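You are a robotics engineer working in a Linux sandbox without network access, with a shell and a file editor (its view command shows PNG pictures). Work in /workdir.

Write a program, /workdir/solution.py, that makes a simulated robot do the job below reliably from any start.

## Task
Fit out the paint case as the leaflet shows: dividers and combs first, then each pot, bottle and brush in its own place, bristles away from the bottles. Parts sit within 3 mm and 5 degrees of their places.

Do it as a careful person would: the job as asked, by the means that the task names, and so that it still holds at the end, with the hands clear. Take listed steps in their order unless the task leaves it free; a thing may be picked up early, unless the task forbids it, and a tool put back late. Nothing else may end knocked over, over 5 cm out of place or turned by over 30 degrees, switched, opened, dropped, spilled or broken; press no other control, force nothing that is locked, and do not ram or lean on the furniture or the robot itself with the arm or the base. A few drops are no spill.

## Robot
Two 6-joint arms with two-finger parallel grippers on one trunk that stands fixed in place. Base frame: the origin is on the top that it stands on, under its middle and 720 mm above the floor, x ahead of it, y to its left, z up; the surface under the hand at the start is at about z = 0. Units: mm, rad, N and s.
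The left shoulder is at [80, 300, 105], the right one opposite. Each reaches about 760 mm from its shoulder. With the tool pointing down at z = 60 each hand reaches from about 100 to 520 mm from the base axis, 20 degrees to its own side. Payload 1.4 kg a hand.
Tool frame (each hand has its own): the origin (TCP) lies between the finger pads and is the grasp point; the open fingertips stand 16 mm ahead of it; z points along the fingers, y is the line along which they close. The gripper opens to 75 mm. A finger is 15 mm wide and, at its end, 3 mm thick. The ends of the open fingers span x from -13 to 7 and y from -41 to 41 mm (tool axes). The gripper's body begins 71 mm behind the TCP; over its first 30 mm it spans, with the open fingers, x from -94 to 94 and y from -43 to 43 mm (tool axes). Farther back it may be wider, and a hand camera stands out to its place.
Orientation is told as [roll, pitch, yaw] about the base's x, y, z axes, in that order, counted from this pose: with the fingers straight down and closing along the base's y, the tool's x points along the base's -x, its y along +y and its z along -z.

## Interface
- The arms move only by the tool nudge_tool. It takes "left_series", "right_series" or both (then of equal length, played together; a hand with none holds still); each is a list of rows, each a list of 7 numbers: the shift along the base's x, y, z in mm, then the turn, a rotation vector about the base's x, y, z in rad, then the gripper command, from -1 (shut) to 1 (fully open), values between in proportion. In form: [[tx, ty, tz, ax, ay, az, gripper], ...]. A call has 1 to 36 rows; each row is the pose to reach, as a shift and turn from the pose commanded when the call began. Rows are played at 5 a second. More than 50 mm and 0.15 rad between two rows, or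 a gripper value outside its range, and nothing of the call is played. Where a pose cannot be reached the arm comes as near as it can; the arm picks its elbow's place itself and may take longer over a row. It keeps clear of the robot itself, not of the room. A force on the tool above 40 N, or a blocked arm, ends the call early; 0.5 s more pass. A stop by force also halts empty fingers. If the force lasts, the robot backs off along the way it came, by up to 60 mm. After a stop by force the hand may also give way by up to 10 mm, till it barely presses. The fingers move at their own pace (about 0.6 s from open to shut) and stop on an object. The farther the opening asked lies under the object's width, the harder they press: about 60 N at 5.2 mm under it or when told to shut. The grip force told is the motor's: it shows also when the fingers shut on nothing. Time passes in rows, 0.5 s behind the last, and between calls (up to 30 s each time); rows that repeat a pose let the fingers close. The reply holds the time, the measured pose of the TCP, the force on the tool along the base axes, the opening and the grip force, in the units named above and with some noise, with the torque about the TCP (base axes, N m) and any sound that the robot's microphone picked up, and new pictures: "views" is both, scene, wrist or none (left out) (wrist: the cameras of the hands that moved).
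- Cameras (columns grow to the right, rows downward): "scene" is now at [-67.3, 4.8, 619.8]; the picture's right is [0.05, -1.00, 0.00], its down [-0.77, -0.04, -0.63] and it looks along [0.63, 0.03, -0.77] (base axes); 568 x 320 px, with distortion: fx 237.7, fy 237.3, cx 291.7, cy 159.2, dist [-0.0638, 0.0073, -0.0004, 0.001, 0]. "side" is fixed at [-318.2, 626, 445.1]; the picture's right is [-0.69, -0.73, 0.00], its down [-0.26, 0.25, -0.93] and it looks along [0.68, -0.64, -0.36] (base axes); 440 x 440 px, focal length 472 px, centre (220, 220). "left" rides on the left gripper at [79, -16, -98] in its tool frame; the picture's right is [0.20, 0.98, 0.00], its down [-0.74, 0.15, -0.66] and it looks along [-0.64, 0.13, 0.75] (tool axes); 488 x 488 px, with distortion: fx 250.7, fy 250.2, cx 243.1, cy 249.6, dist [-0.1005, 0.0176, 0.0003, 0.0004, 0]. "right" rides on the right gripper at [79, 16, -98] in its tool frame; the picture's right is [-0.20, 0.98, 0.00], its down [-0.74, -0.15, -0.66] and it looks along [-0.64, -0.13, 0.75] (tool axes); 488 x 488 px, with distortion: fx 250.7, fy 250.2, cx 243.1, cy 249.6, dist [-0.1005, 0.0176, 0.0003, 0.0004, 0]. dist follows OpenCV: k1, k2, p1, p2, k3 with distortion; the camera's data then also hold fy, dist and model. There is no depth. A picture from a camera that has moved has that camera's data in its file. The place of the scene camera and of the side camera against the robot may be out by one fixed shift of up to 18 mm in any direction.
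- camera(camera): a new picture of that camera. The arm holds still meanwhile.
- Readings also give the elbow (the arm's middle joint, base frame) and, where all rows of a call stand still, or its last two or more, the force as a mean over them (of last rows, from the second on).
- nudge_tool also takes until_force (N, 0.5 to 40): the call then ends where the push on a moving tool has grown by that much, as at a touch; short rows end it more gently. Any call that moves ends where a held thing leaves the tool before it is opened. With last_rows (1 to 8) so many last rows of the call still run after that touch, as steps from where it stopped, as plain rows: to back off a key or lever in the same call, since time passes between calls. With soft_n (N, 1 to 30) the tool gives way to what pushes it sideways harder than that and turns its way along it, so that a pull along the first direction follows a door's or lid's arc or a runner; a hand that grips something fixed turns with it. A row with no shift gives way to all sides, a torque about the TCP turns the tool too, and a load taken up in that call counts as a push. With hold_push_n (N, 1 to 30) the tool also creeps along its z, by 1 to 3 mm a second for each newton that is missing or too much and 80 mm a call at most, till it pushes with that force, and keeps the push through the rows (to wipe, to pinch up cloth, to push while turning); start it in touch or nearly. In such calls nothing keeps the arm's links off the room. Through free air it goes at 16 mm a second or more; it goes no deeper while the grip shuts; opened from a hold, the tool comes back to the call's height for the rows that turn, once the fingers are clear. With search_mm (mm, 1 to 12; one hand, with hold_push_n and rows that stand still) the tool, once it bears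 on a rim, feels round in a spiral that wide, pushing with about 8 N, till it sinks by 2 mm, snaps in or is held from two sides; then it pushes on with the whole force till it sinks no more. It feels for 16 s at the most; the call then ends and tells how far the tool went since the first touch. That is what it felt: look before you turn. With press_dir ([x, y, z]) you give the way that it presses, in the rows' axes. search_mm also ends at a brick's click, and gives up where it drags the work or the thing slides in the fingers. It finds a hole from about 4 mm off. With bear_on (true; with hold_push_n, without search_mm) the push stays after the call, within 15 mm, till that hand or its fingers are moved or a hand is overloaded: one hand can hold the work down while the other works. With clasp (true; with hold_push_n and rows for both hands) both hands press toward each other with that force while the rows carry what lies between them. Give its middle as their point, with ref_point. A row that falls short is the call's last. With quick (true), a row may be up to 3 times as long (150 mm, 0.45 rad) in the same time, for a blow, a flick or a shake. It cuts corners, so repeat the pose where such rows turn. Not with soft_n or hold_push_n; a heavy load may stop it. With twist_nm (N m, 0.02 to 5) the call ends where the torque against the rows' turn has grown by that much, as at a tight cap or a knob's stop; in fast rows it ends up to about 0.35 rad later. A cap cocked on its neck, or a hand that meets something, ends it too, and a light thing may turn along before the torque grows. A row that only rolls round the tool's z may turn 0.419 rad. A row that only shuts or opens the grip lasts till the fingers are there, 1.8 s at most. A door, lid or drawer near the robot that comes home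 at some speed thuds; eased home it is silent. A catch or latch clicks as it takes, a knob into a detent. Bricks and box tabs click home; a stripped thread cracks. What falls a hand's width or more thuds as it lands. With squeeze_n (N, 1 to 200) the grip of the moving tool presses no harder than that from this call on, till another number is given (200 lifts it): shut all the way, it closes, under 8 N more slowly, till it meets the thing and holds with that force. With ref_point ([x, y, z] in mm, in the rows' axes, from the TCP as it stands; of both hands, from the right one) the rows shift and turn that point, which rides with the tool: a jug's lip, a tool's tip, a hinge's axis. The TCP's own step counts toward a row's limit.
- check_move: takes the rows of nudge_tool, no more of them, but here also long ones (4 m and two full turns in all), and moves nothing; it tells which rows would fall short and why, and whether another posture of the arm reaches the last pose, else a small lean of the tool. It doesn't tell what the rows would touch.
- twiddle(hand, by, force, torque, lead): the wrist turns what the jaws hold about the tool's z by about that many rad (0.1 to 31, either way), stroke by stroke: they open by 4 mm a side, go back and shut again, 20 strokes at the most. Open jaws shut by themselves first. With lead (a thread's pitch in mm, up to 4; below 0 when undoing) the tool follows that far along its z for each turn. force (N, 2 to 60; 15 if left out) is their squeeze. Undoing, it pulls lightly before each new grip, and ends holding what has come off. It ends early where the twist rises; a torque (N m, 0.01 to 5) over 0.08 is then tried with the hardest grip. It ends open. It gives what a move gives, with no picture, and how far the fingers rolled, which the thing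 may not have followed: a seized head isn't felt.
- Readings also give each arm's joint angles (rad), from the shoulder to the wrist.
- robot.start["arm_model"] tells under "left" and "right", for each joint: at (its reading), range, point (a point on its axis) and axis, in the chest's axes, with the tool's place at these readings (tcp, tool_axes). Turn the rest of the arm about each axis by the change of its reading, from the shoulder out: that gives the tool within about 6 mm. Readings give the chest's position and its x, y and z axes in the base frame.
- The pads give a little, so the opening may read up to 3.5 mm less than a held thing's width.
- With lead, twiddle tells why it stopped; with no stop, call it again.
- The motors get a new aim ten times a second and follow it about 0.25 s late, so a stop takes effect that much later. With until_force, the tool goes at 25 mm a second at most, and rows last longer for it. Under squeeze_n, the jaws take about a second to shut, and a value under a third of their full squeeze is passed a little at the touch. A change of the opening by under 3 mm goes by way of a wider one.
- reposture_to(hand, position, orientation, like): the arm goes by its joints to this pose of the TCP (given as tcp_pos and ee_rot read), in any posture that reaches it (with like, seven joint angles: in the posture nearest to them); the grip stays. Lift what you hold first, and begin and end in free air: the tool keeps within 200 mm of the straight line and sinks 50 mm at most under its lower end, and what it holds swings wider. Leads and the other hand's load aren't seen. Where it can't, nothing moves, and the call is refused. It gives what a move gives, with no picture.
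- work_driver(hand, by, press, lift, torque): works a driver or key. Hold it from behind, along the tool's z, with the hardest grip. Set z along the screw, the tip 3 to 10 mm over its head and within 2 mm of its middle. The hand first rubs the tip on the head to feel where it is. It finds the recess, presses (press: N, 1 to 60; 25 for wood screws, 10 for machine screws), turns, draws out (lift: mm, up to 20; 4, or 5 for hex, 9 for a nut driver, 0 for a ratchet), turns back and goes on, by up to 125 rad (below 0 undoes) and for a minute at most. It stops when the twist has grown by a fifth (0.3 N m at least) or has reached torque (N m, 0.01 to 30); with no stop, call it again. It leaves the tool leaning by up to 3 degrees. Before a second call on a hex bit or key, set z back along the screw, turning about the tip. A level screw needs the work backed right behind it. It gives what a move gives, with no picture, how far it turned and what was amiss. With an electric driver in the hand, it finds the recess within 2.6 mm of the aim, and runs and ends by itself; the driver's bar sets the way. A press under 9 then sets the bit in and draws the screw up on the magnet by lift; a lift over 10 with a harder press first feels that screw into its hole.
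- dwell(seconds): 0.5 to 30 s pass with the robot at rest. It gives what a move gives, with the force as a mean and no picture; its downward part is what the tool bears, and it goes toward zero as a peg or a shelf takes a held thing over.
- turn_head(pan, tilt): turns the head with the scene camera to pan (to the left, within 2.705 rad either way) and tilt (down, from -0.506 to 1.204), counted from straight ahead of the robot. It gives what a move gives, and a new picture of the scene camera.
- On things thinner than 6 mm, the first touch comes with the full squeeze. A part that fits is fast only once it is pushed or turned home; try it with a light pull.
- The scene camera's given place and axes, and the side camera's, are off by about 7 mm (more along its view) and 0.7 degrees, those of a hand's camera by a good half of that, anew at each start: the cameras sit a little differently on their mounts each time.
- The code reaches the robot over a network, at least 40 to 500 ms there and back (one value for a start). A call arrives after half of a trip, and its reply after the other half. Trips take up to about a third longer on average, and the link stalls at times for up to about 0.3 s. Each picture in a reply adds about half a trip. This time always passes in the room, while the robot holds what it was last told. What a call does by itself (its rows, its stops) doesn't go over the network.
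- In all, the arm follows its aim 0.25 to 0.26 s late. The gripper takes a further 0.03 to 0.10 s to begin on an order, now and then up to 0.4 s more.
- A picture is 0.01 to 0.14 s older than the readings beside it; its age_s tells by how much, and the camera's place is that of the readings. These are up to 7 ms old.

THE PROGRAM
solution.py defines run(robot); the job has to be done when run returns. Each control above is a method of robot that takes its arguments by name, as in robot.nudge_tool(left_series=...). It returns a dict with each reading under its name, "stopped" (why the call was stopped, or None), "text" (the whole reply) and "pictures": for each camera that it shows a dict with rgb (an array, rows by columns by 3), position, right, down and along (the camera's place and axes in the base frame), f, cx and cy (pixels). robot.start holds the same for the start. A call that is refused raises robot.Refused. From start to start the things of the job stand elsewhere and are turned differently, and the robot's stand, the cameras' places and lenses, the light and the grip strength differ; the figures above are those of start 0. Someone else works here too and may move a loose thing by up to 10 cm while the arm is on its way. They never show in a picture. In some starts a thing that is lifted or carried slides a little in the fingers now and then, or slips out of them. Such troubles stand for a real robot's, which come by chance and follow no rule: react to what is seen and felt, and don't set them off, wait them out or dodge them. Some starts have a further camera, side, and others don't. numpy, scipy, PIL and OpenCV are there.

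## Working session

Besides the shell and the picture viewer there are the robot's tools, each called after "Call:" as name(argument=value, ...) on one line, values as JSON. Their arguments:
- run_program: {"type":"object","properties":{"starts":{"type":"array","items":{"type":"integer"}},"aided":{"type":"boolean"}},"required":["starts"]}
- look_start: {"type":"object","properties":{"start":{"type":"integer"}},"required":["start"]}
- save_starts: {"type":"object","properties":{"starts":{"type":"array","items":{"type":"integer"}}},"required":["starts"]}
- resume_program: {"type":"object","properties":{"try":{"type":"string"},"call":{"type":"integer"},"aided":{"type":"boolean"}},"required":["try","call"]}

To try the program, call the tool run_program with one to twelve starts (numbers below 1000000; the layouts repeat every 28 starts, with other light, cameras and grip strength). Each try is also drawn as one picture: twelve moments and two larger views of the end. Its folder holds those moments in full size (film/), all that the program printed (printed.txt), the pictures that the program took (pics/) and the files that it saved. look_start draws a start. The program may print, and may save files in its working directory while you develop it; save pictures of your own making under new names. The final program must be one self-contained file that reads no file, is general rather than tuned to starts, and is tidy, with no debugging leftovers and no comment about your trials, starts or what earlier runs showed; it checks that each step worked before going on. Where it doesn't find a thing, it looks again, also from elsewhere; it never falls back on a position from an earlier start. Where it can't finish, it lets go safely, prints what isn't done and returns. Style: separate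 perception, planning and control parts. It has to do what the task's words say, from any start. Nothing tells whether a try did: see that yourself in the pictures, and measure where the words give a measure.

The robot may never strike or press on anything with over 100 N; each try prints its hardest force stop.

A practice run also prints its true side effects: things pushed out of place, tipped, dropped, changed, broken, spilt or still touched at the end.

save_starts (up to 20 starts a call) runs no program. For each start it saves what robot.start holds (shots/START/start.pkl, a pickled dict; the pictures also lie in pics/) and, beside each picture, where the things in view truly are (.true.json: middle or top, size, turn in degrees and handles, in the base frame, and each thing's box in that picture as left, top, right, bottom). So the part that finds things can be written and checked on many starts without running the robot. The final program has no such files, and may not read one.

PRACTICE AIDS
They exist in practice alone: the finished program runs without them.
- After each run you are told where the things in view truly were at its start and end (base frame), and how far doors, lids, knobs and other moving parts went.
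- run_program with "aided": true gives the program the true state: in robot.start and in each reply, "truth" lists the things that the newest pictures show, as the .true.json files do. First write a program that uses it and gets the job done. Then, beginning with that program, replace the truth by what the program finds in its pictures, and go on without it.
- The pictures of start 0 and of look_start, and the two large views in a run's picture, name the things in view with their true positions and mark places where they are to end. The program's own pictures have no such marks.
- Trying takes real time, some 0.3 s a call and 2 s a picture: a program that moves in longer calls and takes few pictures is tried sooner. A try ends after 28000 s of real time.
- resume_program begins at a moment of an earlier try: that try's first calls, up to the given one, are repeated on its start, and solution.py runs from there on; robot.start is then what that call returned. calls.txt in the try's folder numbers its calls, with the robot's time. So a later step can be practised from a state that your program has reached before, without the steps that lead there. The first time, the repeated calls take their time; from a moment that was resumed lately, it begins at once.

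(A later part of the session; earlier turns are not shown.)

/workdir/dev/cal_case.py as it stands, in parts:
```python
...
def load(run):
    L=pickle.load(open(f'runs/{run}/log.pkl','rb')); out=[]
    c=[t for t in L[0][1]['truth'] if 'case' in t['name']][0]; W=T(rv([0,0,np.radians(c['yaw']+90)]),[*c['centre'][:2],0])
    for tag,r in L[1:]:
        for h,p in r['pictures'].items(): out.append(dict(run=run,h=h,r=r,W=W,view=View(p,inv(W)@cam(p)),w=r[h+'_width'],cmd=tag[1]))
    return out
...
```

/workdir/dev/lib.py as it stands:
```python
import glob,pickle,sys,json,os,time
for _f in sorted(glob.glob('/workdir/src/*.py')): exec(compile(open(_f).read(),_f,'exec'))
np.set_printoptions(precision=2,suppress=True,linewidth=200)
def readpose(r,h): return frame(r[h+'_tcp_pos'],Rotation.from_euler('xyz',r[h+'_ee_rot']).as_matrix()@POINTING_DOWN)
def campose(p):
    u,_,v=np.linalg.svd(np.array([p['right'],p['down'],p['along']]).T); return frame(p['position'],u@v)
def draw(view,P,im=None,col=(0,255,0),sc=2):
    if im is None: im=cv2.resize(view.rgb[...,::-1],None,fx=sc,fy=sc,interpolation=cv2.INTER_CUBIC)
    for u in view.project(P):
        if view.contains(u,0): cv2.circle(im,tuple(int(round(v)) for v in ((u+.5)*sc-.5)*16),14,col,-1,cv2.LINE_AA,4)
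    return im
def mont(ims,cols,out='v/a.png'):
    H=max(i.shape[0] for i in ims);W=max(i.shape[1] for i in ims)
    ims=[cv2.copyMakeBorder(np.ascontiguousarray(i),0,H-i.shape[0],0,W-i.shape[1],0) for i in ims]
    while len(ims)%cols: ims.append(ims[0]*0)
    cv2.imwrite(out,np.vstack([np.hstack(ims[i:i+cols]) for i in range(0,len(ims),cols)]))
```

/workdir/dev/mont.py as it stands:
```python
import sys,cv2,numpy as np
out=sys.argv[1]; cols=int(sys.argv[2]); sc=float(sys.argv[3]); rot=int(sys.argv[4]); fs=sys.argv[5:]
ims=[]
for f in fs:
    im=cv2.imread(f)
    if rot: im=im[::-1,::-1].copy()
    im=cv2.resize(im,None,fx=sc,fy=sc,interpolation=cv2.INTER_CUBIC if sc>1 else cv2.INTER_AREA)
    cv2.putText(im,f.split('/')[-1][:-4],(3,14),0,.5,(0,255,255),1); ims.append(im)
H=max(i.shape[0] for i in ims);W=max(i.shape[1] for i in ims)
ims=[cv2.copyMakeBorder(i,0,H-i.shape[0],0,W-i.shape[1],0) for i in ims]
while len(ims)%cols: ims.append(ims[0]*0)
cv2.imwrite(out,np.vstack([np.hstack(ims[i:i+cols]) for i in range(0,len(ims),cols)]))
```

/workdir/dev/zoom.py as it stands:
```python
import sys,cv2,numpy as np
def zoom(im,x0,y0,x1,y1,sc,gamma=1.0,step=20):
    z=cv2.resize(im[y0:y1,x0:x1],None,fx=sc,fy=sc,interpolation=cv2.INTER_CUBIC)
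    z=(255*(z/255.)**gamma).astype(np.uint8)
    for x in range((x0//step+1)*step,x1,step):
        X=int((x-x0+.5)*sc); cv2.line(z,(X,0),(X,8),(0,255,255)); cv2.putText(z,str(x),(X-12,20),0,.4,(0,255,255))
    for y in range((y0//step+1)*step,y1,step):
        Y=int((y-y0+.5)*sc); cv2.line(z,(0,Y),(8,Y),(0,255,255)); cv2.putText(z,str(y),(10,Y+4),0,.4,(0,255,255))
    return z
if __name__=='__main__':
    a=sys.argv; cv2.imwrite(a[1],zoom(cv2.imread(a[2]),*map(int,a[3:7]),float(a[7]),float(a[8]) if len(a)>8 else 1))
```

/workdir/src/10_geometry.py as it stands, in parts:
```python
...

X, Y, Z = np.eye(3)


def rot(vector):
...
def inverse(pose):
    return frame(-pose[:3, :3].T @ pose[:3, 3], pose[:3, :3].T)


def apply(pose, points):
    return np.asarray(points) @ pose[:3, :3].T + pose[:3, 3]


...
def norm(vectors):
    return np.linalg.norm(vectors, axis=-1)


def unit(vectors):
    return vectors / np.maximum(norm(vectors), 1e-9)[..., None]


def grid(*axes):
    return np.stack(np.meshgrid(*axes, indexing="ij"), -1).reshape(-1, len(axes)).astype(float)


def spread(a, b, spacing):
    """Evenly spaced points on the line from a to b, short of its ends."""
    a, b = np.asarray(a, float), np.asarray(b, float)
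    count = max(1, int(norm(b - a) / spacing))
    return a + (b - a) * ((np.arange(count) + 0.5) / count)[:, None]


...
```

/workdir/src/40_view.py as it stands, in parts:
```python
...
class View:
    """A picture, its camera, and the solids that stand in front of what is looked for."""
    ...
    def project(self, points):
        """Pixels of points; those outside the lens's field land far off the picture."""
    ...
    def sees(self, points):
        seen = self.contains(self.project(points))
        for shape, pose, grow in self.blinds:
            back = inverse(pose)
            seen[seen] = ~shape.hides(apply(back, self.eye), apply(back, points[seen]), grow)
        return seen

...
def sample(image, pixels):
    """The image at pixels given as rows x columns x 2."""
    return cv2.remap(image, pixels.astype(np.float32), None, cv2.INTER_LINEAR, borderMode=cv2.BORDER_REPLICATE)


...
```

View /workdir/v/a.png

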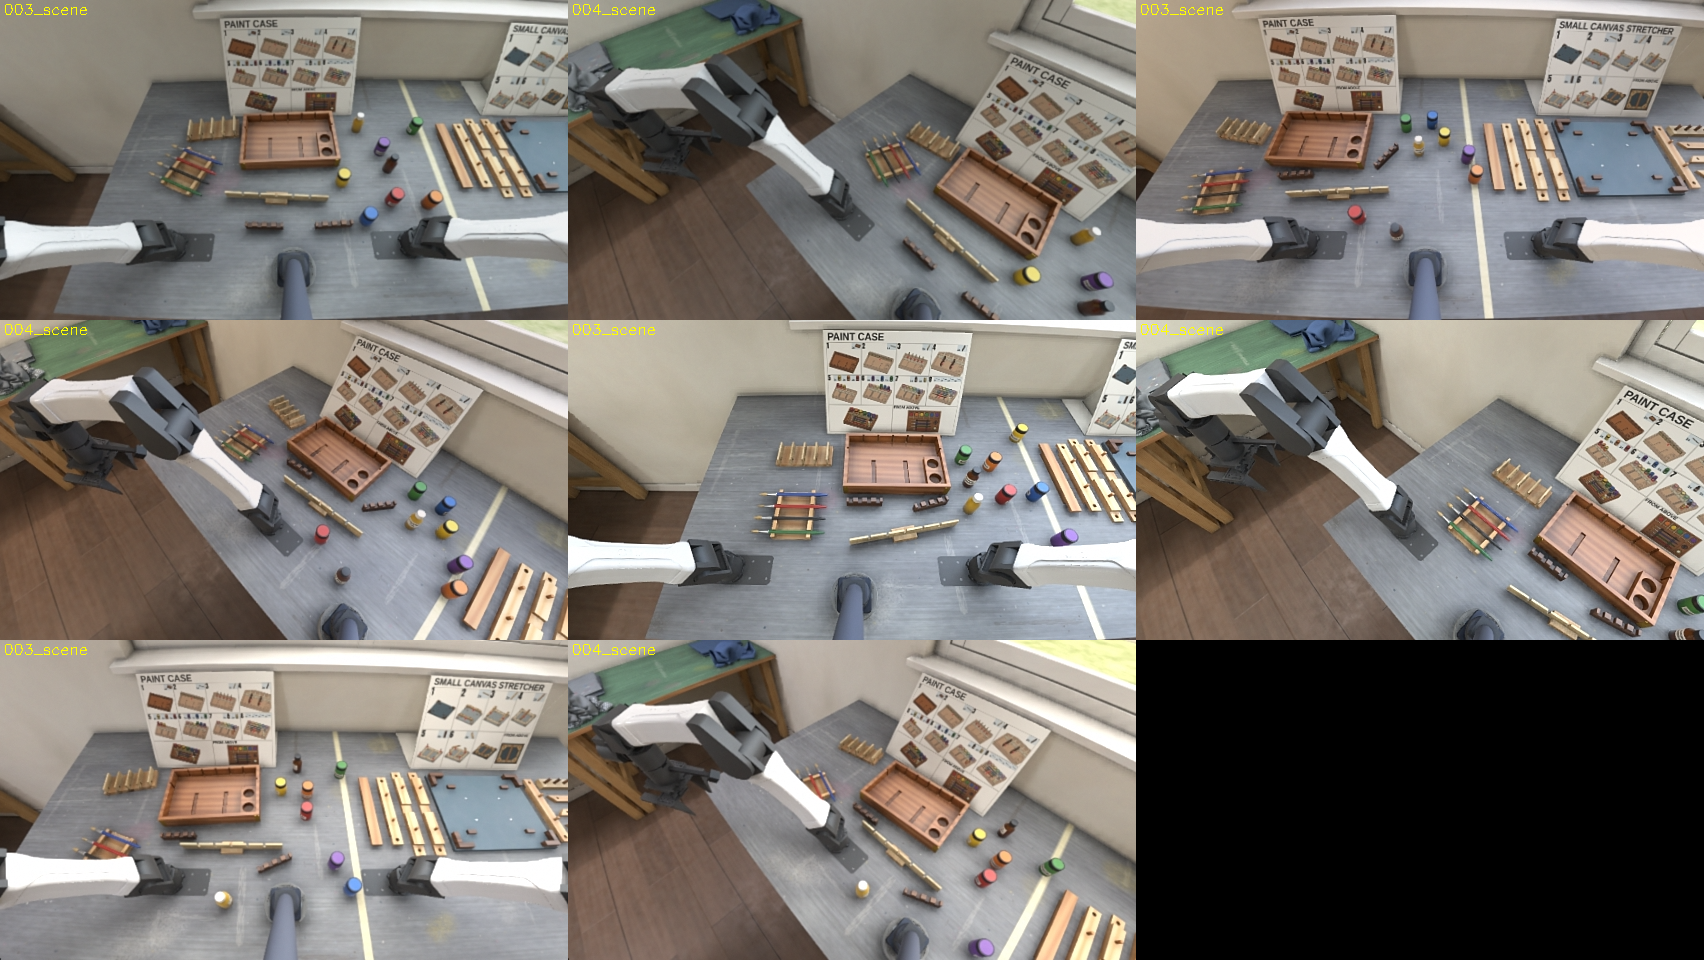

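```bash
cd /workdir && cat > src/20_shapes.py <<'E'

# =============================================================================
# Geometry: shapes
# =============================================================================

class Solid:
    """A union of convex pieces, each given by its corners."""

    def __init__(self, corner_sets):
        self.corner_sets = [np.asarray(corners, float) for corners in corner_sets]
        faces = [np.unique(ConvexHull(corners).equations.round(6), axis=0) for corners in self.corner_sets]
        most = max(map(len, faces))
        self.planes = np.array([np.resize(planes, (most, 4)) for planes in faces])
        self.corners = np.vstack(self.corner_sets)
        low, high = self.corners.min(0), self.corners.max(0)
        self.middle, self.size = (low + high) / 2, high - low
        self.radius = norm(self.size) / 2
        self.paint = {}

    def painted(self, rule):
        """Colours the surface: rule is a colour's name, or gives one for each point (x, y, z)."""
        points = self.cloud(np.clip(self.radius / 12, 4, 20))
        names = np.array([rule if isinstance(rule, str) else rule(*point) for point in points])
        self.paint = {name: points[names == name] for name in dict.fromkeys(names) if name}
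        return self

    def distance(self, points):
        """Distance from the surface, negative inside; it errs on the short side."""
        levels = self.planes[..., :3] @ points.T + self.planes[..., 3:]
        return levels.max(1).min(0)

    def hides(self, eye, points, grow=-0.05):
        """Whether the solid, grown by so much, lies between the eye and each point."""
        hidden = norm(np.cross(unit(points - eye), self.middle - eye)) < self.radius + 2 * grow + 1
        if hidden.any():
            rate = self.planes[..., :3] @ (points[hidden] - eye).T
            room = grow - self.planes[..., :3] @ eye - self.planes[..., 3]
            reach = room[..., None] / np.where(np.abs(rate) < 1e-9, 1e-9, rate)
            enter = np.where(rate <= -1e-9, reach, -np.inf).max(1)
            leave = np.where(rate > -1e-9, reach, np.inf).min(1)
            hidden[hidden] = ((enter < leave) & (enter < 1) & (leave > 0)).any(0)
        return hidden

    def cloud(self, spacing):
        """Points that cover the edges and faces."""
        points = []
        for corners in self.corner_sets:
            for a, b, c in corners[ConvexHull(corners).simplices]:
                steps = int(max(norm(b - a), norm(c - a), norm(c - b)) / spacing * 1.5) + 1
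                weights = grid(*[np.linspace(0, 1, steps + 1)] * 2)
                points.append(a + weights[weights.sum(1) < 1.001] @ (b - a, c - a))
        points = np.vstack(points)
        points = np.vstack([self.corners, points[RANDOM.permutation(len(points))]])
        return points[np.unique(np.floor((points - self.middle) / spacing), axis=0, return_index=True)[1]]


class Blocks(Solid):
    """Boxes with boxes cut out of them, each as ((x0, x1), (y0, y1), (z0, z1))."""

    def __init__(self, boxes, cuts=(), rings=(), spacing=3.0):
        boxes, cuts = (np.array(b, float).reshape(-1, 3, 2) for b in (boxes, cuts))
        self.marks = [np.unique(np.r_[boxes[:, axis].ravel(), cuts[:, axis].ravel()]) for axis in range(3)]
        self.filled = np.zeros([len(marks) + 1 for marks in self.marks], bool)
        for group, value in ((boxes, True), (cuts, False)):
            for box in group:
                self.filled[tuple(slice(*(np.searchsorted(m, span) + 1)) for m, span in zip(self.marks, box))] = value
        super().__init__([grid(*box) for box in self._pieces()])
        rows = [(point, unit(b - a)) for a, b in self._edges() for point in spread(a, b, spacing)]
        for x, y, z, radius in rings:
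            rows += [((x, y, z) + radius * out, np.cross(Z, out)) for out in circle(36)]
        self.edge_points, self.edge_directions = np.array(rows).transpose(1, 0, 2)

    def _pieces(self):
        left = self.filled.copy()
        while left.any():
            low = np.array(np.unravel_index(left.argmax(), left.shape))
            high = low + 1
            for step in np.eye(3, dtype=int):
                while self.filled[tuple(map(slice, low, high + step))].all():
                    high = high + step
            left[tuple(map(slice, low, high))] = False
            yield [(marks[a - 1], marks[b - 1]) for marks, a, b in zip(self.marks, low, high)]

    def _edges(self):
        """The two ends of each edge: an odd number of the four cells round it is filled."""
        for a in range(3):
            b, c = (a + 1) % 3, (a + 2) % 3
            cells = self.filled.transpose(a, b, c)
            odd = cells[:, :-1, :-1] ^ cells[:, 1:, :-1] ^ cells[:, :-1, 1:] ^ cells[:, 1:, 1:]
            for j, k in np.ndindex(odd.shape[1:]):
                for ends in self.marks[a][np.flatnonzero(np.diff(odd[:, j, k]))].reshape(-1, 2):
                    edge = np.zeros((2, 3))
                    edge[:, a], edge[:, b], edge[:, c] = ends, self.marks[b][j], self.marks[c][k]
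                    yield edge

    def edges(self, eye):
        """Points and directions of the edges that the eye sees."""
        seen = ~self.hides(eye, self.edge_points)
        return self.edge_points[seen], self.edge_directions[seen]


class Turned(Solid):
    """A body of revolution, from convex runs of (radius, height), with the rings that show on it.

    Its axis is z, turned by the given rotation.
    """

    def __init__(self, runs, rings, turn=np.eye(3), spacing=2.5):
        super().__init__([np.vstack([r * circle(16) + z * Z for r, z in run]) @ turn.T for run in runs])
        self.runs, self.turn, self.spacing = runs, turn, spacing
        outward = [circle(max(16, int(2 * np.pi * radius / spacing))) for radius, _ in rings]
        self.ring_points = np.vstack([radius * out + z * Z for (radius, z), out in zip(rings, outward)])
        self.ring_directions = np.cross(Z, np.vstack(outward))

    def edges(self, eye):
        points, directions = [self.ring_points], [self.ring_directions]
        x, y, height = eye @ self.turn
        for run in self.runs:
            for (r0, z0), (r1, z1) in zip(run, run[1:]):
                cosine = (r0 + (r1 - r0) / (z1 - z0) * (height - z0)) / max(np.hypot(x, y), 1e-6)
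                for side in (-1, 1) if abs(cosine) < 1 else ():
                    out = circle(1, np.arctan2(y, x) + side * np.arccos(cosine))[0]
                    a, b = r0 * out + z0 * Z, r1 * out + z1 * Z
                    points.append(spread(a, b, self.spacing))
                    directions.append(np.tile(unit(b - a), (len(points[-1]), 1)))
        points, directions = np.vstack(points) @ self.turn.T, np.vstack(directions) @ self.turn.T
        seen = ~self.hides(eye, points)
        return points[seen], directions[seen]


class Group:
    """Several shapes, each with its pose, taken as one."""

    def __init__(self, members):
        self.members = members
        corners = np.vstack([apply(pose, shape.corners) for shape, pose in members])
        low, high = corners.min(0), corners.max(0)
        self.middle, self.size, self.radius = (low + high) / 2, high - low, norm(high - low) / 2
        self.paint = {}
        for shape, pose in members:
            for name, points in shape.paint.items():
                self.paint[name] = np.vstack([self.paint.get(name, np.zeros((0, 3))), apply(pose, points)])

    def hides(self, eye, points, grow=-0.05):
        hidden = np.zeros(len(points), bool)
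        for shape, pose in self.members:
            back = inverse(pose)
            hidden[~hidden] = shape.hides(apply(back, eye), apply(back, points[~hidden]), grow)
        return hidden

    def edges(self, eye):
        found = [(pose, *shape.edges(apply(inverse(pose), eye))) for shape, pose in self.members]
        points = np.vstack([apply(pose, own) for pose, own, _ in found])
        directions = np.vstack([own @ pose[:3, :3].T for pose, _, own in found])
        seen = ~self.hides(eye, points)
        return points[seen], directions[seen]

E
python - <<'E'
import re
s=open('/workdir/src/10_geometry.py').read()
s=s.replace('X, Y, Z = np.eye(3)\n','X, Y, Z = np.eye(3)\nRANDOM = np.random.default_rng(0)\n')
s=s.replace('''def spread(a, b, spacing):''','''def circle(count, phase=0.0):
    angles = phase + np.arange(count) * 2 * np.pi / count
    return np.c_[np.cos(angles), np.sin(angles), np.zeros(count)]


def spread(a, b, spacing):''')
open('/workdir/src/10_geometry.py','w').write(s)
E
cat > dev/t.py <<'E'
exec(open('dev/lib.py').read())
ims=[]
for s in (0,4):
    L=pickle.load(open(f'runs/009_start{s}/log.pkl','rb')); p=L[2]['pictures']['scene']; v=View(p,campose(p))
    G=grid(np.arange(300,-200,-1.),np.arange(500,-500,-1.),[0]); u=v.project(G).reshape(500,1000,2); im=sample(v.rgb,u)[...,::-1].copy()
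    for x in range(-100,301,100): cv2.line(im,(0,300-x),(999,300-x),(0,255,255),1)
    for y in range(-400,401,100): cv2.line(im,(500-y,0),(500-y,499),(0,255,255),1)
    ims.append(im)
mont(ims,1)
E
python dev/t.py; python dev/mont.py v/b.png 3 1.3 0 shots/0/pics/000_side.png runs/009_start0/pics/001_{left,right}.png; cat dev/leaf.py | head -30
```

```text
import sys; sys.path.insert(0,'dev')
from vis import *
import json
from zoom import zoom
def rect(f,S=4.0):
    p=json.load(open(f+'.json')); p['rgb']=cv2.imread(f+'.png')[...,::-1].copy(); v=View(p,np.eye(4))
    hsv=cv2.cvtColor(p['rgb'],cv2.COLOR_RGB2HSV)
    m=((hsv[...,1]>70)|(hsv[...,2]<70)).astype(np.uint8); m[215:]=0
    m=cv2.morphologyEx(m,cv2.MORPH_CLOSE,np.ones((3,3))); m=cv2.morphologyEx(m,cv2.MORPH_OPEN,np.ones((5,5)))
    cs=cv2.findContours(m,cv2.RETR_EXTERNAL,cv2.CHAIN_APPROX_NONE)[0]
    c=min([c for c in cs if cv2.contourArea(c)>3000],key=lambda c:np.linalg.norm(c[:,0].mean(0)-[240,130]))[:,0].astype(float)
    u=v.rays(c)[:,:2]; q=np.array([u[(u@d).argmax()] for d in ([1,1],[-1,1],[-1,-1],[1,-1])])
    lines=[]
    for a,b in zip(q,np.roll(q,-1,0)):
        t=np.linspace(.08,.92,60)[:,None]; P=np.c_[a+(b-a)*t,np.ones(60)]; D=np.tile(np.r_[b-a,0],(60,1))
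        uv,n,_=normals(v,P,D*.1); off,st=v.edges(uv,n,3); e=v.rays(uv+n*off[:,None])[:,:2]
        l=cv2.fitLine(e.astype(np.float32),cv2.DIST_HUBER,.001,1e-4,1e-4).ravel(); lines.append(np.cross([l[2],l[3],1],[l[2]+l[0],l[3]+l[1],1]))
    q=np.array([np.cross(lines[i-1],lines[i]) for i in range(4)]); q=q[:,:2]/q[:,2:]
    H=cv2.getPerspectiveTransform(np.float32([[-145,-95],[145,-95],[145,95],[-145,95]]),q.astype(np.float32))
    X,Y=np.meshgrid(np.arange(-155,155,1/S),np.arange(-105,105,1/S)); uv=v.proj_cam(np.stack([X,Y,X*0+1],-1)@H.T).astype(np.float32)
    return cv2.remap(p['rgb'][...,::-1],uv[...,0],uv[...,1],cv2.INTER_CUBIC).astype(np.float32)
if __name__=='__main__':
    ims=[rect(f'runs/006_start0/pics/{n}_right') for n in (130,132,133)]
    im=np.mean(ims,0); im=im+1.0*(im-cv2.GaussianBlur(im,(0,0),5)); im=(255*np.clip(im/200,0,1)**.75).astype(np.uint8)
    np.save('dev/leaf.npy',im)
    for y in range(-140,141,20): X=int((155-y)*4); cv2.line(im,(X,0),(X,30),(0,0,255)); cv2.putText(im,str(y),(X+2,14),0,.45,(0,0,255))
    for x in range(-80,81,20): Y=int((105-x)*4); cv2.line(im,(0,Y),(35,Y),(0,0,255)); cv2.putText(im,str(x),(0,Y-3),0,.45,(0,0,255))
    cv2.imwrite('v/a.png',im)
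```

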